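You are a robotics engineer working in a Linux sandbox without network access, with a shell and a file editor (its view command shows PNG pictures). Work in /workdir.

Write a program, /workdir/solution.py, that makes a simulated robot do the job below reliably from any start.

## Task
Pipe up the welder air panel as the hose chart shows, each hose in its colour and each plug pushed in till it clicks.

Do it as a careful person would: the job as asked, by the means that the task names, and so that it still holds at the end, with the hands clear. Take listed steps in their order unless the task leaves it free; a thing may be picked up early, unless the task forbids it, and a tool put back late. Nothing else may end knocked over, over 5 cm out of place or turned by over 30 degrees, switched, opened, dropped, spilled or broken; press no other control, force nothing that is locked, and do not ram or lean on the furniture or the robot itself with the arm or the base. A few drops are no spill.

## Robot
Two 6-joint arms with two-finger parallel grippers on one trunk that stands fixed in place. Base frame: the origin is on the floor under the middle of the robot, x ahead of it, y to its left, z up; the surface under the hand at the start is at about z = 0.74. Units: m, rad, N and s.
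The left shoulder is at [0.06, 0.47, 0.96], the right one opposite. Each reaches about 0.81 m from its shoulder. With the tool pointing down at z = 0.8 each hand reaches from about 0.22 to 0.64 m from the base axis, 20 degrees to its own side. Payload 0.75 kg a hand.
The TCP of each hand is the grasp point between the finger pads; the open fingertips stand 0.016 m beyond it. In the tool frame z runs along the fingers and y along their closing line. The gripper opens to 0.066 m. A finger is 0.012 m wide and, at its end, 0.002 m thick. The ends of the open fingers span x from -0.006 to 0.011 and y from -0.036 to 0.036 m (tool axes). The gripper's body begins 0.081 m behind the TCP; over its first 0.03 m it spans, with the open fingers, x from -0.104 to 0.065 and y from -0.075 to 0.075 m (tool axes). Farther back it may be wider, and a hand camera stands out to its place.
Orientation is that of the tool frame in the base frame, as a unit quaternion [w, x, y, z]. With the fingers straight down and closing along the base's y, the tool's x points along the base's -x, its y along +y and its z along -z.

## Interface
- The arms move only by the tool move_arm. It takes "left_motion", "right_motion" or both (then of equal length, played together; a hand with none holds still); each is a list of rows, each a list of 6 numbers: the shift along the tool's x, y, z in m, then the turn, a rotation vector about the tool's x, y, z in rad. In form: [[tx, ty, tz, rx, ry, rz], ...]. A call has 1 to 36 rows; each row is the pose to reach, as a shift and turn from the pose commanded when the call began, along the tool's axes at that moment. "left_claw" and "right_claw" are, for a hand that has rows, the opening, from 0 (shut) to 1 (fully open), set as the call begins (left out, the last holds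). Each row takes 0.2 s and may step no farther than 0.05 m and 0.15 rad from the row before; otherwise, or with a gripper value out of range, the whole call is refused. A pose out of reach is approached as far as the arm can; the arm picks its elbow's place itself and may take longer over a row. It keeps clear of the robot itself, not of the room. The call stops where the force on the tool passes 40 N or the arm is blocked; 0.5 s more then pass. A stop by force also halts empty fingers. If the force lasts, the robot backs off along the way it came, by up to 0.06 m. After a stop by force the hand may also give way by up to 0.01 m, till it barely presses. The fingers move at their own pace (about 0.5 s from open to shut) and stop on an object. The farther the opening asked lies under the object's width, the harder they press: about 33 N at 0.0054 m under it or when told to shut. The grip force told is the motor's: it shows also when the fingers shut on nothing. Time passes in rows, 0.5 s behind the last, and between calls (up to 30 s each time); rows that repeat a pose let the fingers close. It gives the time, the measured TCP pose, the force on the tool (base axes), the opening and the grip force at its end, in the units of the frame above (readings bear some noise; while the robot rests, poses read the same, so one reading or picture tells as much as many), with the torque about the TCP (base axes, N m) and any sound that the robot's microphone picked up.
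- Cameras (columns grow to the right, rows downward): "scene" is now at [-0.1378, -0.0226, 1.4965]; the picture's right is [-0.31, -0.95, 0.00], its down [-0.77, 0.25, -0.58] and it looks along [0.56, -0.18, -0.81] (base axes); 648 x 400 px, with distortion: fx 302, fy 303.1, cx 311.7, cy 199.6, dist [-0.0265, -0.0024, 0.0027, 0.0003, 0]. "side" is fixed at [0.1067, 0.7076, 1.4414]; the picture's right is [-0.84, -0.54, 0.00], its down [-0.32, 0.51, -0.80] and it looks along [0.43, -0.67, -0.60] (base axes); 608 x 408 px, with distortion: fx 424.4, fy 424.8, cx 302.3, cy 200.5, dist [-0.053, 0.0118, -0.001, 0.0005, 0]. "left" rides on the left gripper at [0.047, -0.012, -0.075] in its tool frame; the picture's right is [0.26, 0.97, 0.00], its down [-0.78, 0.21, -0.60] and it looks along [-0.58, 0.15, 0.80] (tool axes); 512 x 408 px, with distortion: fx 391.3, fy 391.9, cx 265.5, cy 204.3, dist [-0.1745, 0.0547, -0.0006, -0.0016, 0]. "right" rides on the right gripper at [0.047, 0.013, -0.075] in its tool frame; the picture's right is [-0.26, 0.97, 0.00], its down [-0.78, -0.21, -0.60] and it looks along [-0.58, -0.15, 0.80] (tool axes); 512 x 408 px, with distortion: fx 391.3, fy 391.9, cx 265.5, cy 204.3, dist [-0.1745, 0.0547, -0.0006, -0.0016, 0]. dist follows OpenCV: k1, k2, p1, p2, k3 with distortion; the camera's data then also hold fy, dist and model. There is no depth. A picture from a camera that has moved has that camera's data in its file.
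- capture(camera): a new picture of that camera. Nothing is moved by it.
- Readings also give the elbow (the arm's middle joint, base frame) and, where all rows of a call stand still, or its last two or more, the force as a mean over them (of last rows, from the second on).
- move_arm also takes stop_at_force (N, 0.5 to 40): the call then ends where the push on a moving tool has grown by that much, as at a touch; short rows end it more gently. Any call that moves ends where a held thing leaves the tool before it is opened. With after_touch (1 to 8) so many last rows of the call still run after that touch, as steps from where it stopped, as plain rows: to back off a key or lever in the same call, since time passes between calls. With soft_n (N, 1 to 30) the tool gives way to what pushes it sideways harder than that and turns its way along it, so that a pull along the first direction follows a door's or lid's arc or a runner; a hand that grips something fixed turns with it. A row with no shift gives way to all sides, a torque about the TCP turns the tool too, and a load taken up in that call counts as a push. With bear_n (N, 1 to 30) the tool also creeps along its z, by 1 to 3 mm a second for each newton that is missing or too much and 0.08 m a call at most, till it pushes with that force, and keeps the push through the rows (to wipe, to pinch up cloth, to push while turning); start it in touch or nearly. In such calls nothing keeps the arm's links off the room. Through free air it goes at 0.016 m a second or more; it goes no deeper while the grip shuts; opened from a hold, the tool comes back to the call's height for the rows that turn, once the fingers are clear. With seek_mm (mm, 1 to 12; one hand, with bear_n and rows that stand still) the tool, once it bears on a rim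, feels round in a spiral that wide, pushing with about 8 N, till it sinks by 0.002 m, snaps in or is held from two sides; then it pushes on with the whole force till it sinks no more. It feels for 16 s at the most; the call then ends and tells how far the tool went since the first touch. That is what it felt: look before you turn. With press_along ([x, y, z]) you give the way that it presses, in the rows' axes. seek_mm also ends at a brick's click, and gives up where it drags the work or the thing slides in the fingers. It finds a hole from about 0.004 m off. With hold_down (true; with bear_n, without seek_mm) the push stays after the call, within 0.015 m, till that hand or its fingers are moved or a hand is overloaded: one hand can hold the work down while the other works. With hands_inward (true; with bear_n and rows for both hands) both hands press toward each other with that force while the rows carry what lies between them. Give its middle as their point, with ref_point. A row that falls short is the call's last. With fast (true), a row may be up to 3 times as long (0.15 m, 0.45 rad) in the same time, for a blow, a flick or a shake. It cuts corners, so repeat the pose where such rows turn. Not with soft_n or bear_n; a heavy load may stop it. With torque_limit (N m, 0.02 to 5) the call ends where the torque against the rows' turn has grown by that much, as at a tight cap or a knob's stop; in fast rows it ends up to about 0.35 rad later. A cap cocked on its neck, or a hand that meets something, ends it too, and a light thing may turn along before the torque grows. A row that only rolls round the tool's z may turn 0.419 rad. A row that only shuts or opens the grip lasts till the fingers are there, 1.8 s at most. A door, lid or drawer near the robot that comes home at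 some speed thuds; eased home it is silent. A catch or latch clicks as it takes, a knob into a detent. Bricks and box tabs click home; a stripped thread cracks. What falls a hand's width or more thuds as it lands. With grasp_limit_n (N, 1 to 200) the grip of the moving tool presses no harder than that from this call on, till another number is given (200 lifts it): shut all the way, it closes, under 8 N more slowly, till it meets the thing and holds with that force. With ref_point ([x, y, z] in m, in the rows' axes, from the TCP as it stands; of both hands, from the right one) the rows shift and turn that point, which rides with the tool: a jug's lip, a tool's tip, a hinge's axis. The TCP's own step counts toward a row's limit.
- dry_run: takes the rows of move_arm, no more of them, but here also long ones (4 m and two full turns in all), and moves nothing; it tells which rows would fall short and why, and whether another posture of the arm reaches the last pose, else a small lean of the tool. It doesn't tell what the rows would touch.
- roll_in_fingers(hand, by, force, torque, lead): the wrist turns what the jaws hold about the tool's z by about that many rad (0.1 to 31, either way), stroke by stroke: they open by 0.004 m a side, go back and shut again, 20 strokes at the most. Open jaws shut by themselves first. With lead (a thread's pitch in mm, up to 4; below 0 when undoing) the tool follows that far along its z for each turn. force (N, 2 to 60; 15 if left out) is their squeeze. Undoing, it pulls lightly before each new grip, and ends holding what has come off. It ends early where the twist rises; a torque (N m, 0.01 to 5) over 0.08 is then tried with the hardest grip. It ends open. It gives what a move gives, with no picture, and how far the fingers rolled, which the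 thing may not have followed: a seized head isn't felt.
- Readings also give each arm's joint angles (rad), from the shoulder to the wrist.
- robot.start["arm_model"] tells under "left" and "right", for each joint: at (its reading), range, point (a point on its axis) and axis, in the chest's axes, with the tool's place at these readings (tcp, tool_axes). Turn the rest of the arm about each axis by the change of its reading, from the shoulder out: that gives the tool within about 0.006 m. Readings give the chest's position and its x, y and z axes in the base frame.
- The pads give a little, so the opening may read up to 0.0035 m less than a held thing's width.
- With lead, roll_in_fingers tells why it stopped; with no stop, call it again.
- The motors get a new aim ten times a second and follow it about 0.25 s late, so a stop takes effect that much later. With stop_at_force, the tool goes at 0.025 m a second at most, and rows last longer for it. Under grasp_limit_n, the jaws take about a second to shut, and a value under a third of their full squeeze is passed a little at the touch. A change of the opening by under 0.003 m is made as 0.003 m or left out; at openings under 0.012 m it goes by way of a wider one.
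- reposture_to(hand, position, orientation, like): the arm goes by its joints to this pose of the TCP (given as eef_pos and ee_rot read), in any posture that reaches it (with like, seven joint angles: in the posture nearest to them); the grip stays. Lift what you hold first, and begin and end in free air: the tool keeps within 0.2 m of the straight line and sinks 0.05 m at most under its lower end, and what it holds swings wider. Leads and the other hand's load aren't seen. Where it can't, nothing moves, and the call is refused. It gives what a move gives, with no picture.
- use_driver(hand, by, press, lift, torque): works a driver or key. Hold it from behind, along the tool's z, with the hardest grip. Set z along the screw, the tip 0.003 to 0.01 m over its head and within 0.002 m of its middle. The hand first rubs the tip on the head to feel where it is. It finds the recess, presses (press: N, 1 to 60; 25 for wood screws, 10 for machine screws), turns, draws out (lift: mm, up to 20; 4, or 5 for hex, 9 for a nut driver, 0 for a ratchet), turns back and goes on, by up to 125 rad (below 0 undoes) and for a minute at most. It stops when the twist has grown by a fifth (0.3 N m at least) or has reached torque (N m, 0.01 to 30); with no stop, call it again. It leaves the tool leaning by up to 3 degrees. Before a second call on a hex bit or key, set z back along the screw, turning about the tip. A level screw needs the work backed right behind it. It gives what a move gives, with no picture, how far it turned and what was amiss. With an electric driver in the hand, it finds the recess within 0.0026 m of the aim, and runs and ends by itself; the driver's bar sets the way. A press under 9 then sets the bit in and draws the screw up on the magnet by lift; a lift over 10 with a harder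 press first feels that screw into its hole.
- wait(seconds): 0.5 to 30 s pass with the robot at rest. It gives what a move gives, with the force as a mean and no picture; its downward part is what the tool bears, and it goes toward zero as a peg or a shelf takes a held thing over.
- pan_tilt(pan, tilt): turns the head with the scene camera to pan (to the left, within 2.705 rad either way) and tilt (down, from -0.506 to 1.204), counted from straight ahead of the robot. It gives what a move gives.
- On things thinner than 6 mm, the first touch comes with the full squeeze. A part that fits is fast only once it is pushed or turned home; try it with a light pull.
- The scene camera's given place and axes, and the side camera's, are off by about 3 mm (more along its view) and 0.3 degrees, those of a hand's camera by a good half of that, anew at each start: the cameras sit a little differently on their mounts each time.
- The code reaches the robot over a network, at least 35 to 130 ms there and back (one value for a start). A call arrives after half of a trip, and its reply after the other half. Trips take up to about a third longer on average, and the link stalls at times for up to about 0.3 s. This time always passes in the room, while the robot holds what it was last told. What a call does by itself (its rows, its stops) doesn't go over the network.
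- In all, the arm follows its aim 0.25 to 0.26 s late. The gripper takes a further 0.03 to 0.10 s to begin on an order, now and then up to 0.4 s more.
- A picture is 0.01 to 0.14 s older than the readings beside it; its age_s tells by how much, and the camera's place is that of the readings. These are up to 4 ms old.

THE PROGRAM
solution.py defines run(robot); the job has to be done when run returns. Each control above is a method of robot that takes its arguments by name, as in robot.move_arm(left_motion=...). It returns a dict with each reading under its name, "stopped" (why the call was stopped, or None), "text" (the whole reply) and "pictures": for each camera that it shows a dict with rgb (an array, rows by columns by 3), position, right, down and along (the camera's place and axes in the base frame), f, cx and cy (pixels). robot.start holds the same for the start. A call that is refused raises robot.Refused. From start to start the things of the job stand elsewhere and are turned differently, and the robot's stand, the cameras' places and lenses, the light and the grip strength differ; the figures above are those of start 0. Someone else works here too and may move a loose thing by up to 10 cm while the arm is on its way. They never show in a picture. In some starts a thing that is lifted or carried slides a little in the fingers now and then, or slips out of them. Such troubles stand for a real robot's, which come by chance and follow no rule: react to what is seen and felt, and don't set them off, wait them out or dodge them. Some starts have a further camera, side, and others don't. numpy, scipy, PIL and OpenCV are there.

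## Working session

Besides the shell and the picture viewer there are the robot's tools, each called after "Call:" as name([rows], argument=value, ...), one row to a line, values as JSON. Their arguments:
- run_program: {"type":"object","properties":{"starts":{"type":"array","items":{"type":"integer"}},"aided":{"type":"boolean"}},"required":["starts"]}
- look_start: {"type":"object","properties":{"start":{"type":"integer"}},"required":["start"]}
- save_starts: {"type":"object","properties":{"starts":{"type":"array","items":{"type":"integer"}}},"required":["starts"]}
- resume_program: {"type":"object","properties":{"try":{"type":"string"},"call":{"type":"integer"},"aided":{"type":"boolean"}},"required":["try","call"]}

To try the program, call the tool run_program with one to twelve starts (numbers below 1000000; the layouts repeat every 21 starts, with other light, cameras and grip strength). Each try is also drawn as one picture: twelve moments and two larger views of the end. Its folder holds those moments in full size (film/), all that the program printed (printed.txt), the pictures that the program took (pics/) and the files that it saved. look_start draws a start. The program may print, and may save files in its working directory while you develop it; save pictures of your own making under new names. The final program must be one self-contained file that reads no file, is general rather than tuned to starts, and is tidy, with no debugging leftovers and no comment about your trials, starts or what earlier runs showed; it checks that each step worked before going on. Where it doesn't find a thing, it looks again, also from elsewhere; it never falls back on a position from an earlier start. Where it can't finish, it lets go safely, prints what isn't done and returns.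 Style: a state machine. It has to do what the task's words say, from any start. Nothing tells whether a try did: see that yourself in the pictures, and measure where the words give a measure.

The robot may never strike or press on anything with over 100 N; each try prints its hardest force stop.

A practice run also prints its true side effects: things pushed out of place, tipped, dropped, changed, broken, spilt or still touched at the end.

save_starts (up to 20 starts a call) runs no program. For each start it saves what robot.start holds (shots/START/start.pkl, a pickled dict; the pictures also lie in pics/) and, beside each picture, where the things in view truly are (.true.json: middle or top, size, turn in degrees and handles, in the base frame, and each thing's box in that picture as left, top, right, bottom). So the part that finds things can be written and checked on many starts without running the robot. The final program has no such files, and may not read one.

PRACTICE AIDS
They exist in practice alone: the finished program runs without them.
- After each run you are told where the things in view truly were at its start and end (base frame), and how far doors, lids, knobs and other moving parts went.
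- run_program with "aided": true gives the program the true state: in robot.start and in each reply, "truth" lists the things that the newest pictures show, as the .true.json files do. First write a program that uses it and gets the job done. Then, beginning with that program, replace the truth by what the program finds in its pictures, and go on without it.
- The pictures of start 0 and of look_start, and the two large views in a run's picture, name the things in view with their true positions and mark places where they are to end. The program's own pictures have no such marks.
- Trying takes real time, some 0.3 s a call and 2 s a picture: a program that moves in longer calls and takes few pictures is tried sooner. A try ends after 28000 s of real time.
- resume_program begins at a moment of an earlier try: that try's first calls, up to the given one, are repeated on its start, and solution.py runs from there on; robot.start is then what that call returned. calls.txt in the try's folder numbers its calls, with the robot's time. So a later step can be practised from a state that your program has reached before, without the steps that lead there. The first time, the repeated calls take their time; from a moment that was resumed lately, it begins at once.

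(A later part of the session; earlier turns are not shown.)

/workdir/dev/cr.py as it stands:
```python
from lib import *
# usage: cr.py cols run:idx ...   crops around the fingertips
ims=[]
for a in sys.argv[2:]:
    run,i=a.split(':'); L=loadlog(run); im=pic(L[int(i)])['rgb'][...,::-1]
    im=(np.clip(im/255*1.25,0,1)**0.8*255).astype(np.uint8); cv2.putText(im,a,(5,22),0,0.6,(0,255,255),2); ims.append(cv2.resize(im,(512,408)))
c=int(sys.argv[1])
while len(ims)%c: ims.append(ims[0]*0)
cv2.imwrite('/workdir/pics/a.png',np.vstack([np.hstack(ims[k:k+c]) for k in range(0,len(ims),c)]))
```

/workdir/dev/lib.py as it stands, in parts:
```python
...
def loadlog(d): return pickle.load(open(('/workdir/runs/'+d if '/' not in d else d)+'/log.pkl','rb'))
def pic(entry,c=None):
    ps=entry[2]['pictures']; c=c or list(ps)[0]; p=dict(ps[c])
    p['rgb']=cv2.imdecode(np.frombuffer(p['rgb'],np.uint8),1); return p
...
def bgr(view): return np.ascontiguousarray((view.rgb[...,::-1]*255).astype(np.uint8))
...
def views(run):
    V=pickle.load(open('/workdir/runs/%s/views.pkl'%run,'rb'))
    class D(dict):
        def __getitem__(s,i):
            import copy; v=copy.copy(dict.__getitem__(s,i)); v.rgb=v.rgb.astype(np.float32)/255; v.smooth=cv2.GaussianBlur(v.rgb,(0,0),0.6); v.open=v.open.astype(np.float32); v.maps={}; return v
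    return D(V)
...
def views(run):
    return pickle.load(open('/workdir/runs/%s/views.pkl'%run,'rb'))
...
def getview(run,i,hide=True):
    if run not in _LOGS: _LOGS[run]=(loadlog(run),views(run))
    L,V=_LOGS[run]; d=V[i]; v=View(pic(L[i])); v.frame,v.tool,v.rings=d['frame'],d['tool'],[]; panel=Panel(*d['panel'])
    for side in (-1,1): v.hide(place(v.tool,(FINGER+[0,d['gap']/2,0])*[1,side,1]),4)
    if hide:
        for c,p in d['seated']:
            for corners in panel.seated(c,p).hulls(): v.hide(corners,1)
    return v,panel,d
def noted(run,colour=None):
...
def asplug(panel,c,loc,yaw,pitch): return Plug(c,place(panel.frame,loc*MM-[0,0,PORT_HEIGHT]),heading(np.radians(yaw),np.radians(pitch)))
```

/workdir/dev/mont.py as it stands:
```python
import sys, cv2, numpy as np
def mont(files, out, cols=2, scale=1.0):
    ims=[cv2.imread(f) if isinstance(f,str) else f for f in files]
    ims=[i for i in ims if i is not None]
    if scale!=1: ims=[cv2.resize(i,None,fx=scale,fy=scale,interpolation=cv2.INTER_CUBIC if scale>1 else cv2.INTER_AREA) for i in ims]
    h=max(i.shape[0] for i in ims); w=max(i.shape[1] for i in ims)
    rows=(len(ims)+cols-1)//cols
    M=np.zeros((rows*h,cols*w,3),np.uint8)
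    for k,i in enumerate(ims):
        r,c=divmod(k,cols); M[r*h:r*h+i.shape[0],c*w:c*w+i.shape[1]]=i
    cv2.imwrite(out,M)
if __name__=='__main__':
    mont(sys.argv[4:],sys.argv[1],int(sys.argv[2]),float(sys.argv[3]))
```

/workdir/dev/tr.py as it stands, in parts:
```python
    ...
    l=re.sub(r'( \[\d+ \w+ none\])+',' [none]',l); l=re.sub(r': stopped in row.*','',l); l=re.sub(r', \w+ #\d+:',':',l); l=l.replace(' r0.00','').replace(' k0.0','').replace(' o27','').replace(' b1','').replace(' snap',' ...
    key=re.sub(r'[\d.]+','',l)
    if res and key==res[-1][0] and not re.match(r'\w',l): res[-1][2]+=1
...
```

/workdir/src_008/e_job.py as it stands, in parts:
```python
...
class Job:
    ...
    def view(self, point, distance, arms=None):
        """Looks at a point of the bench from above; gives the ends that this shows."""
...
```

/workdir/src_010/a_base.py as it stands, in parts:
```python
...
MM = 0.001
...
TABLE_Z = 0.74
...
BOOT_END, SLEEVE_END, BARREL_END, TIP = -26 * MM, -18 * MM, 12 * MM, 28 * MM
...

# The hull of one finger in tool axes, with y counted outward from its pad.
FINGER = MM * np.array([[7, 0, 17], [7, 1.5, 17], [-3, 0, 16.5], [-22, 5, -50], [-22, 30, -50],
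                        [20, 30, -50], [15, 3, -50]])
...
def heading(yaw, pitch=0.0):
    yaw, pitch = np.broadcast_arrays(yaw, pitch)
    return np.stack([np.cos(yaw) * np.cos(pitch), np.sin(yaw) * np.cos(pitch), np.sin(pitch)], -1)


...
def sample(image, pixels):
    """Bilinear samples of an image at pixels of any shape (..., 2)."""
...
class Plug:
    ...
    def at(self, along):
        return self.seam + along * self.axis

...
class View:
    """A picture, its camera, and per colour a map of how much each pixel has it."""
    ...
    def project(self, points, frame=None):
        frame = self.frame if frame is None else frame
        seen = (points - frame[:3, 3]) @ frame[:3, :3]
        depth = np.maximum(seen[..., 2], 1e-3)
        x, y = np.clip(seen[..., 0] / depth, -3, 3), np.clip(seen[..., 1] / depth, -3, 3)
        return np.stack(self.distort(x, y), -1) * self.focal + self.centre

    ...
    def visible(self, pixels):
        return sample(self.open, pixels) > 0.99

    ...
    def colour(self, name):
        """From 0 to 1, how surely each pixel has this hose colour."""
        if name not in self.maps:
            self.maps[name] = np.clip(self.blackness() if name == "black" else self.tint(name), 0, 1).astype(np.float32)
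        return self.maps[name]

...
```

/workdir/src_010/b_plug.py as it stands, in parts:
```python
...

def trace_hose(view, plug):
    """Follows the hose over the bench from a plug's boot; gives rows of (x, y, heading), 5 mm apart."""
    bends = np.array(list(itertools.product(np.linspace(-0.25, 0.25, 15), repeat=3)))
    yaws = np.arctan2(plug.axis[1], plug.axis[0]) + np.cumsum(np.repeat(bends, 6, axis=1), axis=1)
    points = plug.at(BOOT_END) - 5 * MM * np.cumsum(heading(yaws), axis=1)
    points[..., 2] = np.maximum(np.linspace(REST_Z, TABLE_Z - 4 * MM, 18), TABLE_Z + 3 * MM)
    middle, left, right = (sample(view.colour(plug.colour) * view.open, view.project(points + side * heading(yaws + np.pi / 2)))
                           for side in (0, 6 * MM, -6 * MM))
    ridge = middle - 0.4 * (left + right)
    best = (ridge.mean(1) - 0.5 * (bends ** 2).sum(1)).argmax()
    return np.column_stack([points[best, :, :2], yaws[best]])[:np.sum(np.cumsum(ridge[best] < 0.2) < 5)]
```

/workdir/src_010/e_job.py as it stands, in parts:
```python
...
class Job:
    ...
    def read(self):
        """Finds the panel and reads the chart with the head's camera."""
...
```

```bash
cd /workdir && python - <<'P'
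s=open('dev/tr.py').read()
s=s.replace("    key=re.sub","    l=re.sub(r' ?\\(the readings[^>]*>?','',l); l=l[:24] if 'INSPECT' in l else l\n    key=re.sub")
open('dev/tr.py','w').write(s)
P
for s in 23 25 28 30; do echo == $s; python dev/tr.py 010_start$s | cut -c1-150 | awk '!(/the move was stopped/ && /find|recover/ && c++>2)'; done
```

```text
== 23

blue3 t=28 #20 l 0.55 c0.0 at [-53 207 7]/8/1 s0.92 >[-29 253 8]o0 g14.7 {0.0,-1.1>15.5 f29/17! STOP}
blue0 t=56 #45 l 0.65 r-0.06 c0.9 at [-28 258 8]/3/0 s0.86 g14.5 {0.5,0.4>17.0 f38/15!}
red2 t=87 #70 l 0.55 c0.0 at [-68 314 7]/11/1 s0.91 >[-30 300 8]o75 g14.7 {-0.9,0.3>16.8 f29/15!}
red1 t=115 #94 l 0.75 c4.5 at [-28 346 8]/15/1 s0.86 g14.5 {1.0,-0.2>14.7 f22/20!}
yellow7 t=148 #119 r 0.55 c0.0 at [-120 138 7]/18/1 s0.93 >[-30 91 8]o50 g14.5 {0.8,0.2>16.5 f38/19!}
yellow4 t=189 #152 l 0.55 r-0.12 k-0.2 o32 c3.3 at [-102 163 7]/57/1 s0.92 g14.5 {-0.4,-0.4>17.1 f38/18!}
black5 t=230 #182 r 0.65 r-0.06 c4.5 at [-143 -28 7]/-5/-1 s0.62 >[-30 72 8]o75 g14.7 {-0.1,-0.6>15.5 f48/19 STOP STOP} [none]
black6 t=274 #218 r 0.55 c0.5 at [-165 -63 7]/-68/-1 s0.73 >[-30 88 8]o0 g15.0 {0.8,0.3>13.7 f48/21 STOP} [none]
 !t=303 #264 find: the plug was not found [none] x10
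 !t=646 #504 find: the plug was not found
yellow9 t=685 #509 r 0.65 r-0.12 c1.5 at [-125 -218 8]/2/1 s0.92 >[-30 -133 8]o50 g14.5 {-0.4,-0.5>15.9 f38/16!} [none]
yellow11 t=721 #538 r 0.55 c0.3 at [-151 -196 9]/-70/-9 s0.88 g14.5 {0.5,-0.2>17.1 f38/15!} [none]
 !t=745 #580 find: the plug was not found [none] x3
blue13 t=860 #638 r b-1 0.85 c4.0 at [-97 -364 7]/-8/2 s0.77 >[-30 -350 8]o25 g14.5 {0.1,0.7>15.1 f48/11 STOP} [none] [13 blue -2.9 s0.86] [none] [13 
blue13 t=900 #674 r 0.65 r-0.24 c1.5 at [-15 -255 50]/-0/-1 s0.80 g14.5 {?,?>16.5 f29/8!} [none]
blue14 t=920 #688 r 0.55 c1.7 at [-99 -391 8]/-52/-0 s0.89 g14.5 {-0.3,-0.1>18.1 f48/15! STOP} [none]
red12 t=954 #716 r b-1 0.85 c3.9 at [-139 -153 8]/20/0 s0.83 >[-30 -126 8]o0 g14.5 {1.0,-0.7>15.0 f29/18!} [none]
red15 t=984 #741 r 0.55 r-0.06 k-0.2 o32 c7.8 at [-23 -145 7]/8/-0 s0.80
 !t=984 #741 grasp: something is in the way of the fingers [none]
red15 t=995 #748 r 0.65 r-0.06 k-0.2 o32 c8.1 at [-23 -145 8]/8/0 s0.54 g14.3
 !t=1001 #755 carry: the plug sits badly in the fingers
 SET_DOWN red15 t=1007 #755 [none]
red15 t=1023 #764 r 0.35 c0.9 at [-111 -388 7]/-71/-1 s0.87 leash 29 g4.5
 SET_DOWN red15 t=1027 #767 [none]
red15 t=1043 #776 r b-1 0.75 c7.8 at [-39 -366 8]/-27/0 s0.89 g0.0
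 !t=1043 #776 grasp: the fingers closed to 0.0 mm [none]
red15 t=1061 #788 r 0.45 c2.9 at [-114 -391 8]/-61/-0 s0.91 g14.5 {1.1,-0.8>18.0 f38/16!} [none]
green10 t=1096 #815 r 0.55 c3.4 at [-38 -42 7]/-7/1 s0.86 >[-30 -22 8]o25 g14.5 {0.6,-0.6>16.8 f29/14!}
== 25

blue3 t=28 #20 l 0.65 r0.06 c1.3 at [-105 224 6]/8/2 s0.91 >[-31 271 8]o0 g14.6 {-0.1,0.0>17.3 f38/13!}
blue0 t=60 #49 l b-1 0.75 c4.4 at [-38 303 8]/24/1 s0.82 g14.4 {-0.2,-0.5>14.7 f22/13!}
yellow9 t=92 #75 r 0.75 c3.7 at [-134 -230 7]/-1/1 s0.84 >[-29 -133 8]o50 g14.7 {0.3,-0.1>14.8 f22/16!}
yellow11 t=123 #101 r 0.45 r0.12 c2.2 at [-131 -192 8]/-67/-6 s0.88 g14.6 {0.7,0.5>16.6 f38/19!}
blue13 t=155 #127 r 0.55 c0.1 at [-141 -319 7]/-4/1 s0.85 >[-30 -325 8]o50 g14.7 {1.0,-0.5>16.3 f38/14!}
blue14 t=185 #153 r 0.55 c0.1 at [-119 -390 7]/-62/0 s0.82 g14.6 {0.7,-0.7>16.5 f22/14!}
red12 t=219 #183 r 0.55 c3.3 at [-85 -162 7]/2/1 s0.63 >[-30 -118 8]o25 g14.7 {1.0,-0.6>16.4 f22/17!}
red15 t=246 #207 r 0.55 r-0.12 k-0.2 o32 c2.9 at [-43 -118 7]/29/0 s0.91 g14.6 <#210 stop r13>
 !t=250 #207 carry: the move was stopped
 SET_DOWN red15 t=253 #210
red15 t=266 #218 r 0.55 c0.8 at [-115 -349 9]/-70/-18 s0.89 g14.2 {0.8,0.0>17.9 f48/14! STOP}
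green10 t=300 #246 l 0.65 r0.06 c2.4 at [-78 115 7]/-3/1 s0.88 >[-30 -22 8]o25 g14.7 {0.1,0.6>15.8 f48/14} [none] [10 green -3.7 s0.77] [none]
green10 t=362 #290 r 0.65 r0.24 c1.0 at [-16 -117 50]/-1/1 s0.77 g14.6 {?,?>17.0 f29/7!}
green8 t=388 #307 l 0.55 r-0.12 c1.4 at [-139 -27 7]/49/-4 s0.90 g14.9 {-0.4,0.6>17.7 f48/18!}
yellow7 t=424 #335 l 0.65 r0.12 k0.2 o32 c3.7 at [-196 59 8]/-42/-0 s0.88 >[-30 91 8]o50 g14.6 {-0.7,0.4>16.4 f29/14!}
yellow4 t=452 #359 l 0.75 c1.3 at [-45 123 8]/29/1 s0.90 g14.6 {-0.4,0.0>15.6 f22/12!}
 !t=471 #398 find: the plug was not found
red2 t=502 #404 l b-1 0.85 c7.4 at [-95 335 7]/2/-0 s0.80 >[-30 300 8]o75 g14.4 {-0.2,0.7>15.8 f38/15!}
 !t=538 #438 approach: the plug is not where it was <#440 stop r5>
 !t=543 #438 recover: the move was stopped
 !t=548 #438 find: the hand did not arrive <#445 stop r3>
 !t=552 #438 recover: the move was stopped
 !t=555 #438 find: the hand did not arrive <#450 stop r3>
 !t=557 #438 recover: the move was stopped
 !t=560 #438 find: the hand did not arrive <#455 stop r3>
 !t=566 #438 find: the hand did not arrive <#460 stop r3>
 !t=572 #438 find: the hand did not arrive <#465 stop r3>
 !t=578 #438 find: the hand did not arrive <#470 stop r3>
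 !t=584 #438 find: the hand did not arrive <#475 stop r3>
 !t=590 #438 find: the hand did not arrive <#480 stop r3>
 !t=596 #438 find: the hand did not arrive <#485 stop r3>
 !t=602 #438 find: the hand did not arrive <#490 stop r3>
 !t=608 #438 find: the hand did not arrive <#495 stop r3>
 !t=614 #438 find: the hand did not arrive <#500 stop r3>
 !t=620 #438 find: the hand did not arrive
 !t=625 #438 recover: the hand did not arrive <#507 stop r5>
 !t=675 #438 recover: the hand did not arrive <#547   left hand out of reach, approached as far as the arm can: row 1 (row 1: joint 2, 5 at its end (1
 !t=696 #438 recover: the hand did not arrive <#567   left hand out of reach, approached as far as the arm can: row 1 (row 1: joint 2, 5 at its end (1
 !t=699 #438 find: the hand did not arrive <#570 stop r2>
 !t=712 #438 recover: the hand did not arrive <#582   left hand out of reach, approached as far as the arm can: row 2 (row 2: joint 5 at its end (1 is
 !t=714 #438 find: the hand did not arrive <#585 stop r2>
 !t=717 #438 finish: the move was stopped
== 28

blue13 t=30 #21 r 0.55 c0.2 at [-92 -348 8]/-13/0 s0.89 >[-31 -351 8]o25 g14.7 {0.2,0.0>15.8 f38/15!}
blue14 t=60 #46 r 0.75 c1.2 at [-27 -339 8]/-16/2 s0.85 g14.7 {-0.5,0.5>14.9 f22/13!}
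blue3 t=90 #70 l 0.55 c0.3 at [-163 232 7]/16/1 s0.91 >[-30 278 8]o0 g14.7 {0.3,-0.3>16.0 f29/13!}
blue0 t=123 #99 l 0.55 c2.1 at [-111 311 7]/45/1 s0.94 g14.7 {0.5,-0.1>17.2 f38/15!}
red2 t=155 #126 l b-1 0.85 c7.2 at [-63 328 7]/-15/-0 s0.73 >[-30 300 8]o75 g14.3 <#129 stop r6>
 !t=158 #126 carry: the move was stopped
 SET_DOWN red2 t=160 #129
red2 t=184 #144 l 0.65 r0.06 k0.2 o32 c2.7 at [-77 263 7]/1/1 s0.88 >[-30 300 8]o75 g14.3 {-1.3,0.2>17.1 f29/14!}
red1 t=224 #180 l b-1 0.85 k-0.4 o37 c12.5 at [-23 291 8]/40/-0 s0.52 <#181 stop r3>
 !t=224 #180 grasp: something is in the way of the fingers
 !t=247 #199 approach: the plug cannot be taken where it lies
 !t=250 #221 find: the plug was not found x3
 !t=342 #281 approach: the plug cannot be taken where it lies x2
 !t=360 #317 find: the plug was not found
 !t=401 #331 approach: the plug cannot be taken where it lies
 !t=405 #353 find: the plug was not found
red1 t=450 #371 l b-1 0.75 c6.3 at [-28 289 8]/23/1 s0.53 <#372 stop r4>
 !t=450 #371 grasp: something is in the way of the fingers
red1 t=477 #391 l 0.35 c6.4 at [-20 292 9]/27/3 s0.59 leash 79 g2.8
 SET_DOWN red1 t=481 #393 <#394   heard: pop>
red1 t=491 #400 l 0.55 c6.7 at [-47 233 8]/-0/-9 s0.88
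 !t=491 #400 grasp: something is in the way of the fingers
red12 t=508 #409 r 0.55 c0.0 at [-144 -170 8]/1/0 s0.89 >[-30 -168 9]o75 g14.7 {-0.8,-0.5>16.3 f38/14!}
red15 t=541 #436 r 0.45 c1.0 at [-115 -105 7]/54/1 s0.94 g14.7 {-0.1,0.2>16.4 f22/12!}
green8 t=570 #460 l 0.65 c0.4 at [-123 30 8]/5/1 s0.90 >[-30 49 9]o50 g14.3 {-0.4,0.6>15.8 f29/16! STOP}
green10 t=600 #486 l 0.75 c9.1 at [-27 -11 8]/-15/1 s0.87 g14.3 {0.6,0.4>14.0 f48/16 STOP STOP STOP} [none]
 !t=629 #536 find: the plug was not found [none] x2
 !t=728 #576 approach: the plug cannot be taken where it lies [none]
 !t=732 #598 find: the plug was not found [none] x4
green10 t=875 #676 r 0.45 r-0.12 k-0.2 o26 c6.9 at [-109 -59 10]/122/0 s0.53
 !t=875 #676 grasp: something is in the way of the fingers [none]
 !t=881 #701 find: the plug was not found [none]
green10 t=928 #711 r 0.65 r0.06 c3.0 at [-99 -67 9]/-16/1 s0.53
 !t=928 #711 grasp: something is in the way of the fingers [none]
green10 t=969 #737 r 0.10 c4.0 at [-88 -68 9]/-13/1 s0.52 leash 99 g5.9
 SET_DOWN green10 t=975 #742 [none]
green10 t=1008 #764 r 0.55 c3.0 at [-141 -53 9]/31/-2 s0.53 g4.9
 !t=1008 #764 grasp: the fingers closed to 4.9 mm <#771 stop r6>
 !t=1014 #764 recover: the move was stopped
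 !t=1018 #764 find: the hand did not arrive [none]
yellow7 t=1036 #781 l 0.65 o21 c3.8 at [-36 126 8]/11/0 s0.89 >[-30 91 9]o50 g14.3 {0.4,-0.8>16.4 f22/13!} [none]
yellow4 t=1063 #806 l 0.65 r-0.06 c0.6 at [-54 119 8]/29/1 s0.90 g14.3 {-0.4,0.3>17.2 f48/15! STOP} [none]
black5 t=1106 #844 l 0.55 c0.0 at [-117 70 8]/45/1 s0.66 >[-30 72 9]o75
 !t=1106 #844 grasp: something is in the way of the fingers
== 30

blue3 t=25 #19 l 0.55 c0.0 at [-126 205 7]/3/1 s0.91 >[-30 254 8]o0 g14.6 {-0.5,-0.6>16.2 f29/15!}
blue0 t=52 #43 l 0.65 r0.06 c1.1 at [-31 289 8]/18/0 s0.85 g14.5 {0.6,-0.5>16.8 f29/13!}
yellow9 t=83 #69 r b-1 0.85 c4.3 at [-77 -220 8]/22/-0 s0.81 >[-29 -107 8]o75 g14.5 {0.7,0.1>14.4 f29/14!}
yellow11 t=117 #95 r 0.55 c0.3 at [-104 -177 8]/-54/-9 s0.91 g14.6 {-0.6,-0.3>15.8 f29/14!}
blue13 t=149 #122 r b-1 0.85 c3.8 at [-63 -366 7]/2/3 s0.77 >[-30 -350 8]o25 g14.6
 !t=152 #126 carry: the plug sits badly in the fingers
 SET_DOWN blue13 t=156 #126
blue13 t=175 #136 r 0.55 r-0.12 c2.5 at [-119 -318 7]/-15/0 s0.89 >[-30 -210 8]o0 g15.0 {-0.2,-0.2>15.0 f29/16!}
blue14 t=210 #166 r b-1 0.85 c7.2 at [-18 -270 8]/-26/2 s0.71 g14.6 {1.1,-0.9>14.5 f38/20 STOP!} g22.4
red12 t=246 #195 r b-1 0.85 c7.1 at [-91 -135 7]/28/-2 s0.72 >[-30 -114 8]o0 g14.8 {2.0,0.0>18.5 f48/20 STOP} [none]
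red12 t=317 #246 r 0.55 r-0.24 c1.1 at [-20 -212 49]/-3/0 s0.84 g15.0 {-0.5,-0.3>17.1 f29/13!} [none]
red15 t=346 #271 r b-1 0.85 k0.4 o37 c12.9 at [-23 -259 8]/-44/-0 s0.75 <#272 stop r4>
 !t=346 #271 grasp: something is in the way of the fingers [none]
red15 t=362 #282 r 0.60 c6.4 at [-22 -257 7]/-45/1 s0.55 leash 59
 !t=362 #282 grasp: something is in the way of the fingers [none]
 !t=378 #293 approach: the plug cannot be taken where it lies [none]
red15 t=395 #305 r 0.35 k0.4 c8.8 at [-17 -262 7]/-46/-0 s0.60 leash 89 g4.8
 SET_DOWN red15 t=401 #310 [none]
 !t=417 #319 approach: the plug cannot be taken where it lies [none] x2
red15 t=442 #339 r b-1 0.85 k0.4 o37 c14.5 at [-22 -181 10]/-29/-16 s0.79
 !t=442 #339 grasp: something is in the way of the fingers [none]
red15 t=459 #349 r 0.35 c4.1 at [-19 -178 8]/-36/-13 s0.84 leash 89
 !t=459 #349 grasp: the fingers closed to 1.5 mm [none]
 !t=478 #362 approach: the plug cannot be taken where it lies [none]
red15 t=492 #372 r b-1 0.85 r0.06 c7.8 at [-24 -185 7]/-32/1 s0.78 g14.5 {-0.1,-0.0>1.0 f6/21} {0.6,-0.6>-0.9 f6/19}
 !t=519 #403 align: the plug sits badly in the fingers
 SET_DOWN red15 t=522 #403 [none]
red15 t=541 #411 r 0.10 c0.4 at [-144 -310 9]/-69/-13 s0.67 leash 29 g3.1
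 SET_DOWN red15 t=544 #413 [none]
red15 t=557 #420 r 0.55 r0.06 c6.9 at [-116 -316 9]/-48/-7 s0.68
 !t=557 #420 grasp: the fingers closed to 0.0 mm [none]
green10 t=577 #429 r 0.45 r0.12 o21 c7.2 at [-123 57 7]/-43/-7 s0.92 >[-30 -22 8]o25 g15.0 {0.4,0.2>15.6 f29/16!} [none]
green8 t=608 #457 r 0.45 r-0.06 c0.8 at [-80 28 8]/34/-2 s0.91 g14.5 {-0.0,-0.2>17.6 f48/16 STOP!} [none]
red2 t=644 #487 l 0.65 r0.06 k0.2 o32 c1.9 at [-178 333 7]/-18/0 s0.88 >[-29 300 8]o75 g14.5 {0.3,-0.3>16.3 f29/13!} [none]
red1 t=683 #520 l 0.55 r0.06 c1.0 at [-212 404 7]/97/2 s0.89 g14.6 {-0.8,0.0>16.4 f38/15!} [none]
yellow7 t=718 #547 r 0.55 c0.0 at [-95 99 7]/83/-8 s0.90 >[-30 108 8]o0 g14.6 {-0.8,-0.5>16.3 f38/15!} [none]
yellow4 t=759 #579 l 0.35 r-0.12 k-0.2 o32 c7.4 at [-129 127 8]/64/2 s0.93 g14.5
 !t=763 #584 carry: the plug sits badly in the fingers
 SET_DOWN yellow4 t=767 #584 g22.6 [none]
yellow4 t=778 #591 l 0.55 r-0.12 k-0.4 o37 c7.6 at [-110 121 7]/57/1 s0.91 g15.0 {-1.8,0.4>18.0 f48/16!} [none]
black5 t=818 #623 r 0.65 c5.2 at [-112 -33 7]/-34/-1 s0.72 >[-30 72 7]o75
 !t=818 #623 grasp: something is in the way of the fingers [none]
black5 t=837 #637 r 0.65 r-0.06 c5.4 at [-113 -34 7]/-35/1 s0.67 >[-30 72 7]o75 g14.5 <#642 stop r11>
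 !t=843 #637 carry: the move was stopped
 SET_DOWN black5 t=846 #642 <#643 stop r12> [none]
black6 t=858 #650 r 0.65 c3.7 at [-71 44 8]/-11/-11 s0.71 >[-30 97 7]o0
 !t=858 #650 grasp: something is in the way of the fingers [none]
black6 t=870 #657 r 0.55 c2.0 at [-120 -59 7]/-41/0 s0.73 >[-30 88 7]o0 g14.6 {0.4,0.6>17.5 f48/17! STOP} [none]
 !t=897 #702 find: the plug was not found [none] x3
black5 t=992 #758 r 0.60 k0.4 c7.3 at [-23 31 7]/-31/-2 s0.63 leash 29
 !t=992 #758 grasp: something is in the way of the fingers g33.0 [none]
 !t=998 #781 find: the plug was not found [none] x3
black5 t=1087 #837 r 0.75 k0.4 o37 c11.1 at [-23 30 7]/-34/1 s0.63 <#838 stop r4>
 !t=1087 #837 grasp: something is in the way of the fingers [none]
 !t=1092 #861 find: the plug was not found
```

```bash
cd /workdir/dev && sed -i 's/cv2.resize(im,(512,408))/cv2.resize(im,(400,319),interpolation=cv2.INTER_AREA)/' cr.py && python - <<'P'
from lib import *
def prev(run,i,n=2):
    V=sorted(views(run)); return [k for k in V if k<=i][-n:]
a=[]
for r,i in (('21',418),('21',545),('24',459),('25',207),('28',126),('29',436)):
    a+=['010_start%s:%d'%(r,k) for k in prev('010_start'+r,i)]
import os; os.system('python cr.py 4 '+' '.join(a))
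P
```

```text
(no output)
```

View /workdir/pics/a.png

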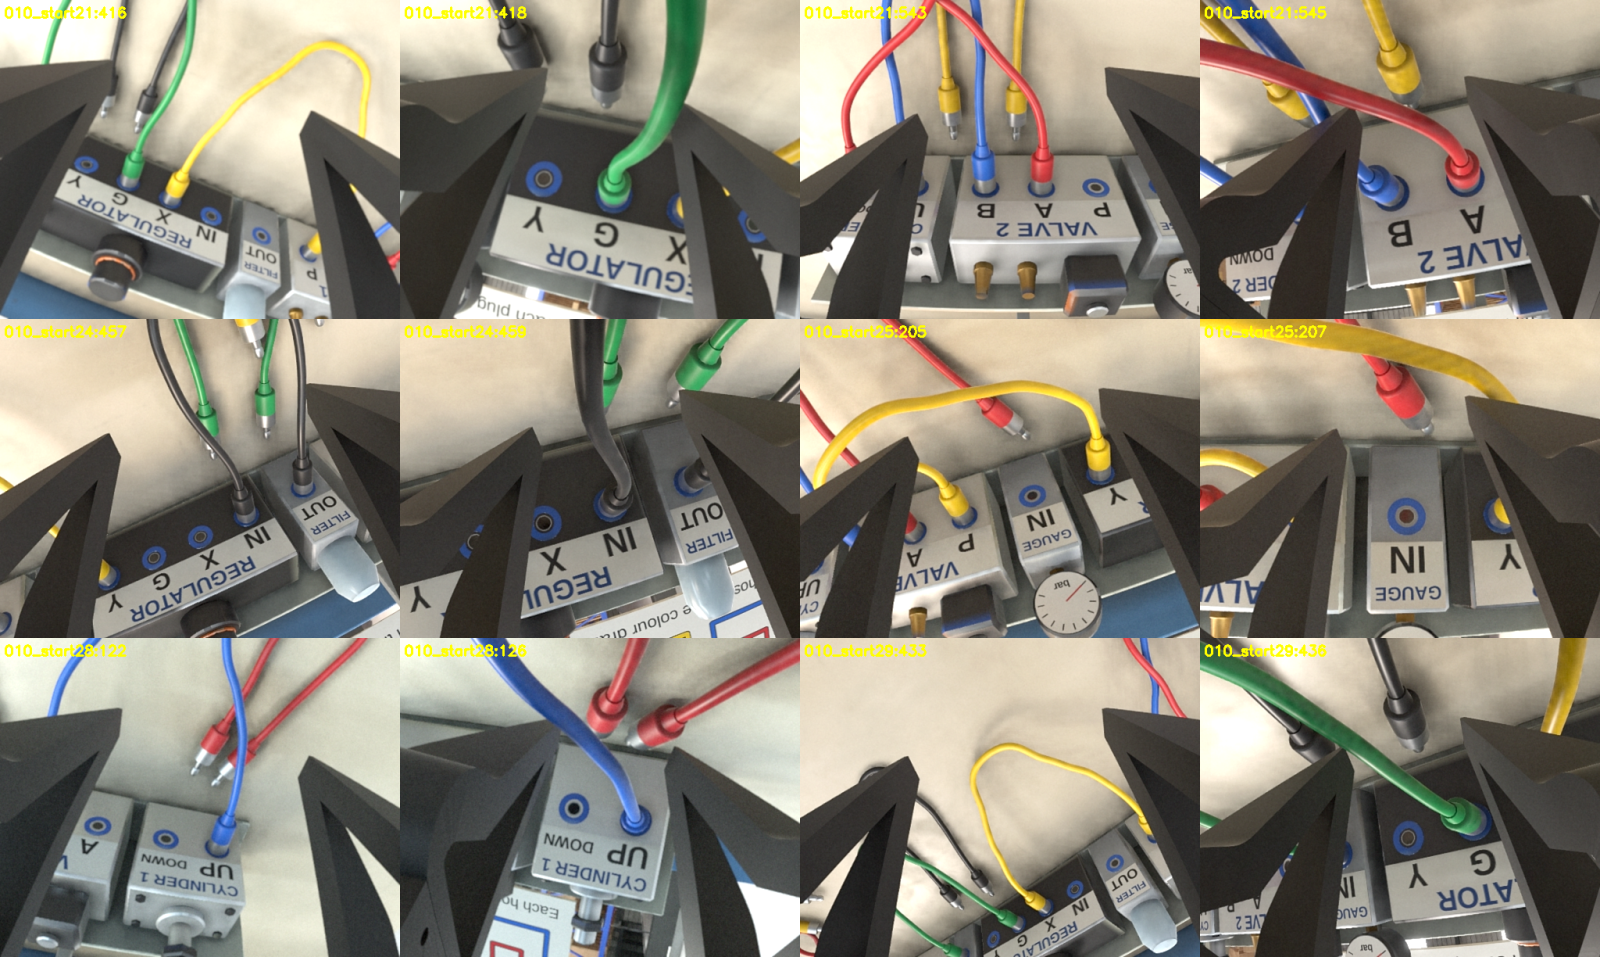

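```bash
cd /workdir && for s in 21 23 24 25 27 28 29 30; do awk '/^GRASP/{g=$2" "$3" "$4" "$8" "$17" "$18" "$19" "$20; getline a; if (a ~ /move_arm/) {getline a; a="STOP" a}; getline b; if (b ~ /in the way/) print g, "|", a}' runs/010_start$s/trace.txt | sed "s/^/$s /; s/  */ /g" | cut -c1-140; done; cd dev; python cr.py 4 010_start21:314 010_start21:316 010_start21:323 010_start28:844 010_start24:563 010_start30:623 010_start23:741 010_start30:650
```

```text
21 yellow4 t=378 #316 0.55 at [-184 165 7]/35/1 | move l [356 161 758] err [1.1 -8.1 -0.5] F [-9 1 20] gap 27.5 q [1.09 0.69 1.74 -0.76 0.90
21 yellow7 t=391 #323 0.65 at [-158 131 7]/39/1 | move l [382 126 758] err [1.1 -7.8 -0.1] F [-9 2 20] gap 26.9 q [1.11 0.84 1.47 -0.77 1.09
21 yellow4 t=403 #330 0.65 at [-181 163 7]/34/1 | move l [358 160 759] err [3.4 -8.9 -0.0] F [-13 12 20] gap 28.2 q [1.12 0.70 1.77 -0.91 0.
21 yellow7 t=414 #337 0.65 at [-157 128 7]/38/1 | move l [384 123 759] err [-0.5 -7.6 -0.3] F [-11 5 18] gap 25.9 q [1.10 0.86 1.41 -0.73 1.
21 yellow9 t=659 #537 0.65 at [-43 -234 8]/-0/0 | STOP move r [501 -228 759] err [-2.5 5.6 -0.9] F [-3 -1 4] gap 26.6 q [0.64 0.66 1.85 -1.2
23 red15 t=984 #741 0.55 at [-23 -145 7]/8/-0 | move r [517 -245 760] err [-4.2 8.1 4.5] F [-18 -3 14] gap 31.8 q [0.62 0.66 1.76 -0.94 0.48
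24 green10 t=647 #520 0.35 at [-72 115 7]/51/0 | move l [457 88 759] err [-3.5 -4.5 6.0] F [-12 9 14] gap 25.9 q [0.88 0.90 1.18 -0.36 1.06 
24 red1 t=721 #563 0.65 at [-38 401 7]/-32/1 | STOP move l [507 411 759] err [-7.6 4.4 0.8] F [1 0 3] gap 26.4 q [-0.07 0.55 2.13 1.79 0.44 
24 green10 t=925 #730 0.85 at [-22 27 8]/43/1 | STOP move r [522 21 759] err [-11.1 3.0 23.7] F [-12 -10 9] gap 25.0 q [0.94 0.97 1.20 -1.21
24 blue3 t=1025 #803 0.65 at [-299 184 6]/-109/2 | STOP move l [262 199 758] err [1.6 2.3 0.9] F [-1 -1 2] gap 26.9 q [0.54 0.48 2.33 1.41 0
28 red1 t=224 #180 0.85 at [-23 291 8]/40/-0 | STOP move l [510 340 758] err [-18.6 -16.0 33.1] F [-19 3 16] gap 35.7 q [0.58 0.53 2.14 1.30
28 red1 t=450 #371 0.75 at [-28 289 8]/23/1 | STOP move l [503 340 758] err [-12.1 -17.8 32.3] F [-16 1 14] gap 24.8 q [0.59 0.53 2.06 1.60 
28 red1 t=491 #400 0.55 at [-47 233 8]/-0/-9 | move l [489 289 760] err [4.2 -7.1 12.3] F [-15 4 21] gap 26.9 q [0.49 0.54 1.90 -0.51 0.33 0
28 green10 t=875 #676 0.45 at [-109 -59 10]/122/0 | move r [443 -12 761] err [9.1 -2.2 3.5] F [-6 -11 11] gap 26.2 q [0.72 0.95 1.12 0.52 0.
28 green10 t=928 #711 0.65 at [-99 -67 9]/-16/1 | move r [438 -7 760] err [-4.1 6.2 3.7] F [-13 -14 12] gap 28.0 q [1.08 1.03 1.02 -0.74 1.0
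28 black5 t=1106 #844 0.55 at [-117 70 8]/45/1 | move l [422 117 758] err [-3.5 -7.8 9.5] F [-5 -6 16] gap 26.2 q [1.01 0.88 1.29 -0.60 1.14
30 red15 t=346 #271 0.85 at [-23 -259 8]/-44/-0 | STOP move r [513 -350 758] err [-17.4 13.6 27.2] F [-14 -1 12] gap 35.9 q [0.57 0.56 2.11 
30 red15 t=362 #282 0.60 at [-22 -257 7]/-45/1 | move r [475 -305 758] err [-0.3 5.3 5.4] F [-12 -2 13] gap 27.2 q [0.65 0.64 1.83 -0.95 0.7
30 red15 t=442 #339 0.85 at [-22 -181 10]/-29/-16 | move r [516 -277 759] err [0.5 6.9 6.8] F [-14 -1 18] gap 36.7 q [0.55 0.62 1.87 2.00 -0
30 black5 t=818 #623 0.65 at [-112 -33 7]/-34/-1 | move r [425 -125 759] err [-7.1 2.9 -1.0] F [-16 -11 11] gap 25.8 q [1.02 0.84 1.44 -0.79
30 black6 t=858 #650 0.65 at [-71 44 8]/-11/-11 | move r [467 -53 760] err [0.4 4.0 7.5] F [-11 -9 12] gap 26.2 q [0.95 0.94 1.13 -0.56 0.92
30 black5 t=992 #758 0.60 at [-23 31 7]/-31/-2 | move r [489 -48 758] err [3.8 -1.0 11.3] F [-15 -17 16] gap 28.2 q [0.95 1.00 1.06 -0.74 0.
30 black5 t=1087 #837 0.75 at [-23 30 7]/-34/1 | STOP move r [513 -63 758] err [-21.3 16.7 39.3] F [-3 3 7] gap 35.5 q [1.00 0.94 1.17 -0.98
```

View /workdir/pics/a.png

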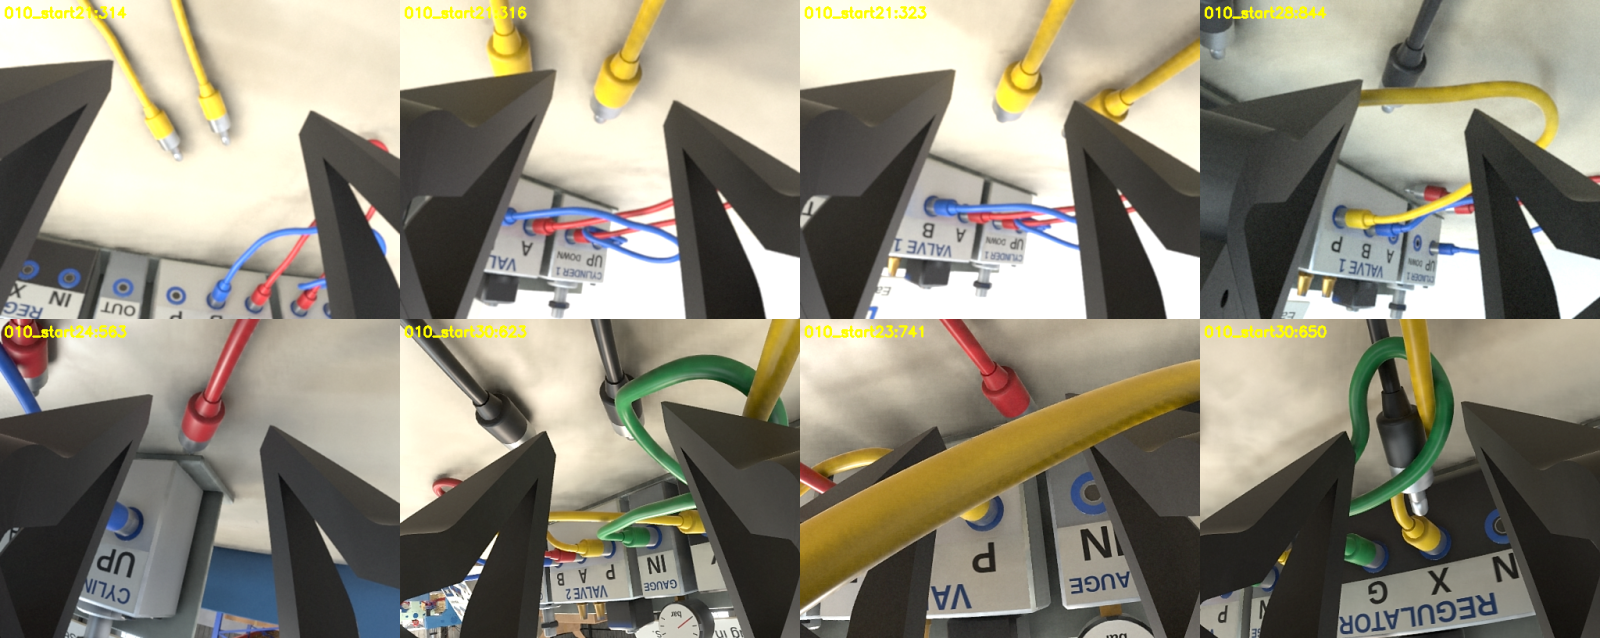

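```bash
cd /workdir/dev && cat > h1.py <<'P'
from lib import *
# top-down rectification of head pictures
ims=[]
for r in sys.argv[1:]:
    run,i=(r.split(':')+[None])[:2]; L=loadlog(run)
    idx=[k for k,e in enumerate(L) if 'scene' in e[2]['pictures'] and e[0]=='capture']; v=View(pic(L[idx[int(i or 0)]],'scene'))
    xs=np.arange(0.7,0.1,-0.002); ys=np.arange(0.9,-0.9,-0.002)
    P=np.stack(np.broadcast_arrays(xs[:,None],ys[None],0.745),-1); im=(sample(v.rgb,v.project(P))[...,::-1]*255).astype(np.uint8).copy()
    for y in np.arange(-0.8,0.81,0.2): cv2.putText(im,'%.1f'%y,(int((0.9-y)/0.002)-12,295),0,0.4,(0,255,255),1)
    for x in np.arange(0.2,0.7,0.1): cv2.putText(im,'-%.1f'%x,(0,int((0.7-x)/0.002)+4),0,0.4,(0,255,255),1)
    cv2.putText(im,r,(60,15),0,0.5,(0,255,255),1); ims.append(im)
while len(ims)%2: ims.append(ims[0]*0)
cv2.imwrite('/workdir/pics/a.png',np.vstack([np.hstack(ims[k:k+2]) for k in range(0,len(ims),2)]))
P
python h1.py 010_start21 010_start21:-1 010_start24 010_start27:-1 010_start25 010_start30 010_start23 010_start29; grep -h "hardest\|stopped" ../runs/010_start*/trace.txt | grep -o "limit at [0-9]* N" | sort | uniq -c | sort -k4 -n | tail -12 | tr '\n' ';'
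```

```text
      1 limit at 53 N;      5 limit at 54 N;      5 limit at 55 N;      3 limit at 58 N;      2 limit at 59 N;      1 limit at 61 N;      1 limit at 63 N;      1 limit at 64 N;      2 limit at 65 N;      2 limit at 69 N;      2 limit at 73 N;      2 limit at 109 N;
```

View /workdir/pics/a.png

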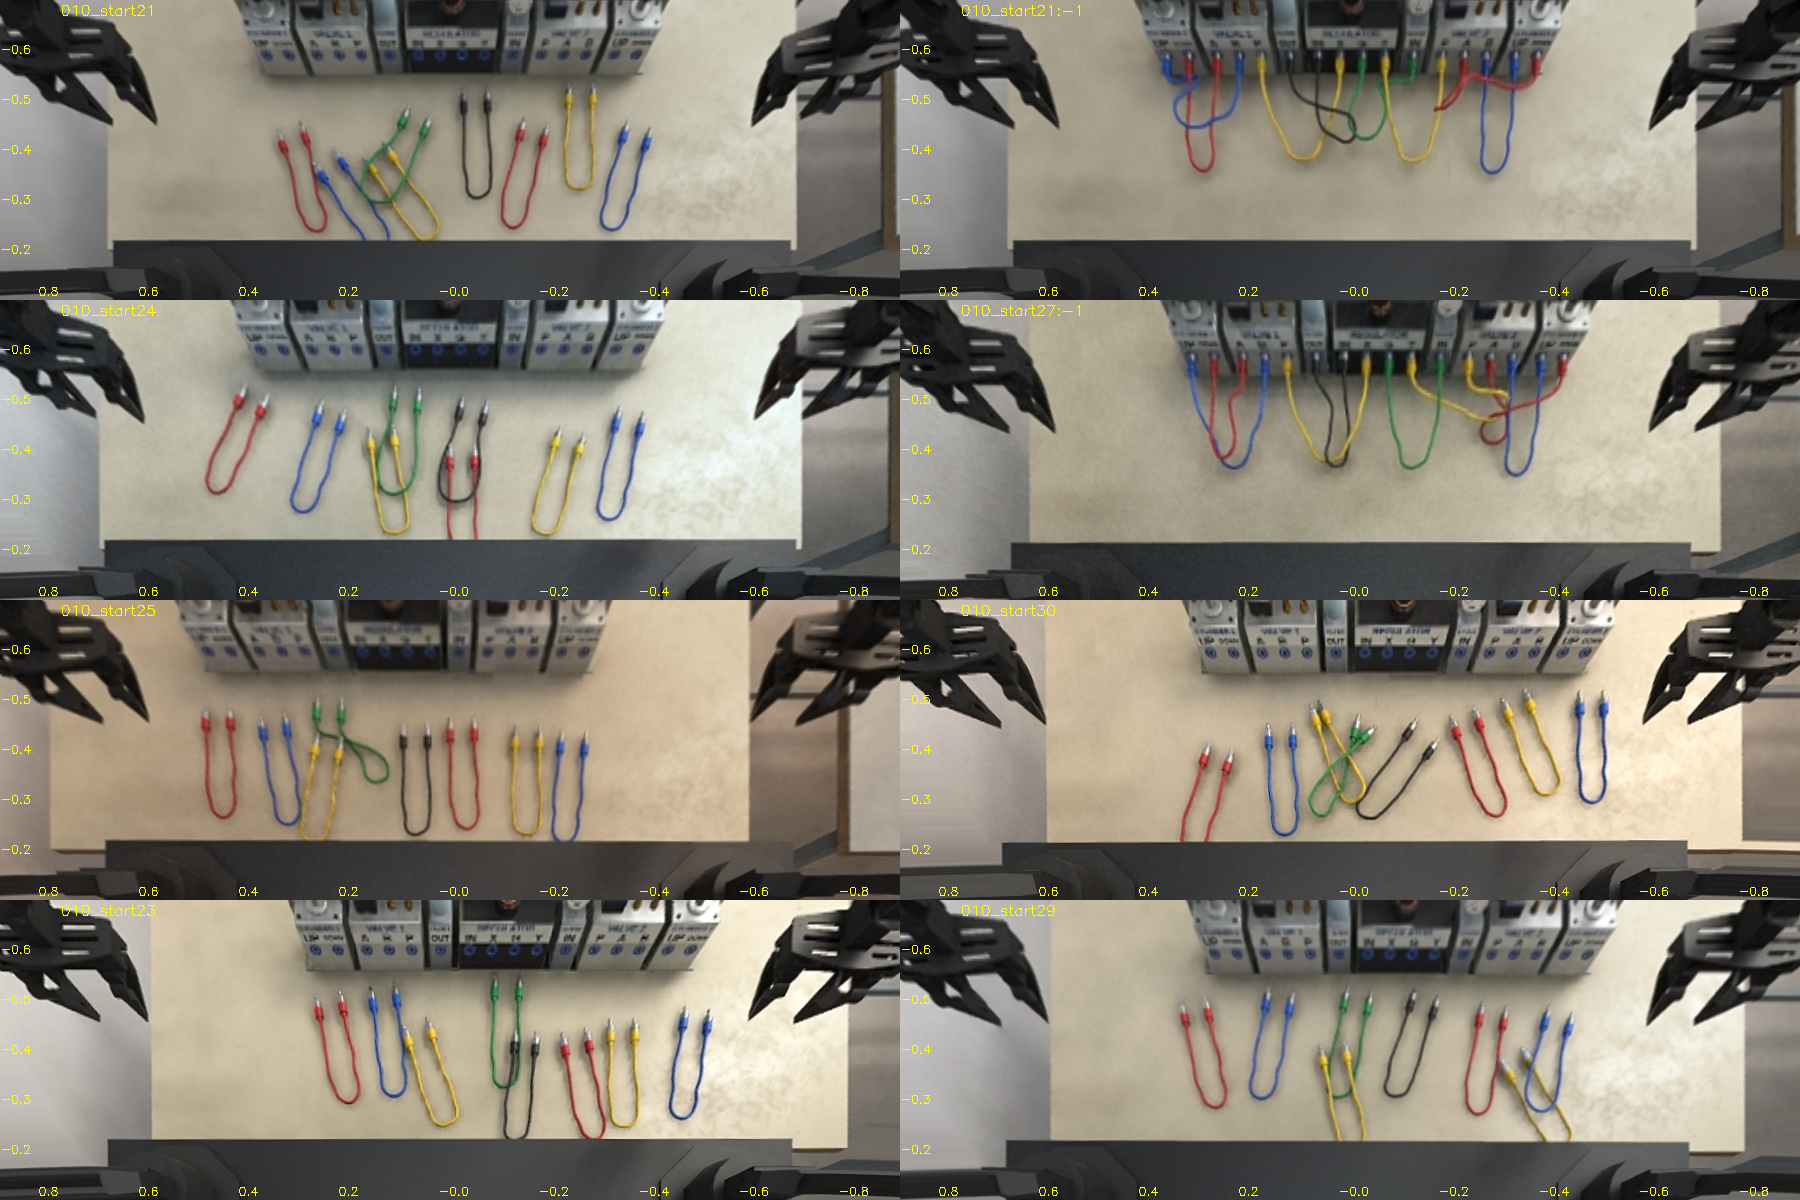

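```bash
cd /workdir && python - <<'P'
s=open('src/b_plug.py').read()
i=s.index('def trace_hose'); j=s.index('\n\n',s.index('return np.column_stack([points[best'))  if '\n\n' in s[s.index('return np.column_stack([points[best'):] else len(s)
new='''def trace_hose(view, plug, length):
    """Follows the hose this far from a plug's boot, over the bench or sagging from a port.

    Gives a row for each step: the point, the heading toward the plug, and how well the hose shows there.
    """
    shade, bends = view.colour(plug.colour) * view.open, np.linspace(-0.36, 0.36, 9)
    start = plug.at(BOOT_END)
    rise, reach = (start[2] - TABLE_Z - HOSE_RADIUS, 0.22) if start[2] > TABLE_Z + 0.03 else (5 * MM, 0.04)
    paths, scores = np.array([[[*start, np.arctan2(plug.axis[1], plug.axis[0]), 1]]]), np.zeros(1)
    for along in np.arange(1, length / HOSE_STEP + 0.5) * HOSE_STEP:
        yaws = (paths[:, -1, 3, None] + bends).ravel()
        points = np.repeat(paths[:, -1, :3], len(bends), axis=0) - HOSE_STEP * heading(yaws)
        points[:, 2] = TABLE_Z + HOSE_RADIUS + rise * max(1 - (along / reach) ** 2, 0)
        offsets = np.array([0, 1.5, -1.5, 6.5, -6.5])[:, None, None] * MM * heading(yaws + np.pi / 2)
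        pixels = view.project(points + offsets)
        shades = sample(shade, pixels)
        ridge = shades[:3].mean(0) - 0.4 * shades[3:].sum(0)
        trials = (scores[:, None] - 2 * bends ** 2).ravel() + np.where(view.visible(pixels[0]), ridge, 0.15)
        order = np.argsort(-trials)
        cells = np.round(np.column_stack([points[order, :2] / (2 * MM), yaws[order] / 0.15]))
        kept = order[np.sort(np.unique(cells, axis=0, return_index=True)[1])[:300]]
        rows = np.column_stack([points, yaws, ridge])[kept]
        paths, scores = np.concatenate([paths[kept // len(bends)], rows[:, None]], axis=1), trials[kept]
    return paths[0, 1:]'''
s=s[:i]+new+s[j:]
open('src/b_plug.py','w').write(s if s.endswith('\n\n') else s.rstrip('\n')+'\n\n')
s=open('src/a_base.py').read()
s=s.replace("\n# The hull of one finger","\n# A hose's length from seam to seam, its radius, and the step in which it is traced.\nHOSE_LENGTH, HOSE_RADIUS, HOSE_STEP = 0.45, 3 * MM, 6 * MM\n\n# The hull of one finger")
open('src/a_base.py','w').write(s)
P
cd dev && cat > h2.py <<'P'
from lib import *
ims=[]; Ls=[]
for run in ['010_start%d'%k for k in (21,24,25,30,23,29)]:
    N=noted(run); idx=sorted(set(n[0] for n in N))[:6]
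    for i in idx:
        v,panel,d=getview(run,i); im=bgr(v); ps=[asplug(panel,c,loc,yaw,p) for k,c,loc,yaw,p,s in N if k==i]
        T=[]
        for p in ps:
            t0=time.time(); t=trace_hose(v,p,0.198); T.append(t); dt=time.time()-t0
            for u,q in zip(v.project(t[:,:3]),t[:,4]): cv2.circle(im,tuple(np.round(u).astype(int).tolist()),2,(255,0,255) if q>0.25 else (255,255,0),-1)
        for a in range(len(ps)):
            for b in range(a):
                if ps[a].colour==ps[b].colour and min(T[a][:,4].mean(),T[b][:,4].mean())>0.5 and min(T[a][-6:,4].min(),T[b][-6:,4].min())>0.25:
                    D=cdist(T[a][-8:,:2],T[b][-1:,:2])[:,0]; Ls.append((D.argmin()-7)*6+(D[-1]*1000 if D.argmin()==7 else 0))
        if i in idx[1:5:3]: ims.append(cv2.resize(im,(400,319),interpolation=cv2.INTER_AREA))
print(np.round(Ls),dt)
cv2.imwrite('/workdir/pics/a.png',np.vstack([np.hstack(ims[k:k+4]) for k in range(0,12,4)]))
for k in (21,23,24,25,27,28,29,30): print(k,list(loadlog('010_start%d'%k)[0][2]['pictures']),end=' ')
P
python h2.py
```

```text
[-42 -42 -42 -36] 0.09497952461242676
21 ['scene', 'right', 'left', 'side'] 23 ['scene', 'right', 'left', 'side'] 24 ['scene', 'right', 'left', 'side'] 25 ['scene', 'right', 'left', 'side'] 27 ['scene', 'right', 'left', 'side'] 28 ['scene', 'right', 'left', 'side'] 29 ['scene', 'right', 'left', 'side'] 30 ['scene', 'right', 'left', 'side'] 
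```

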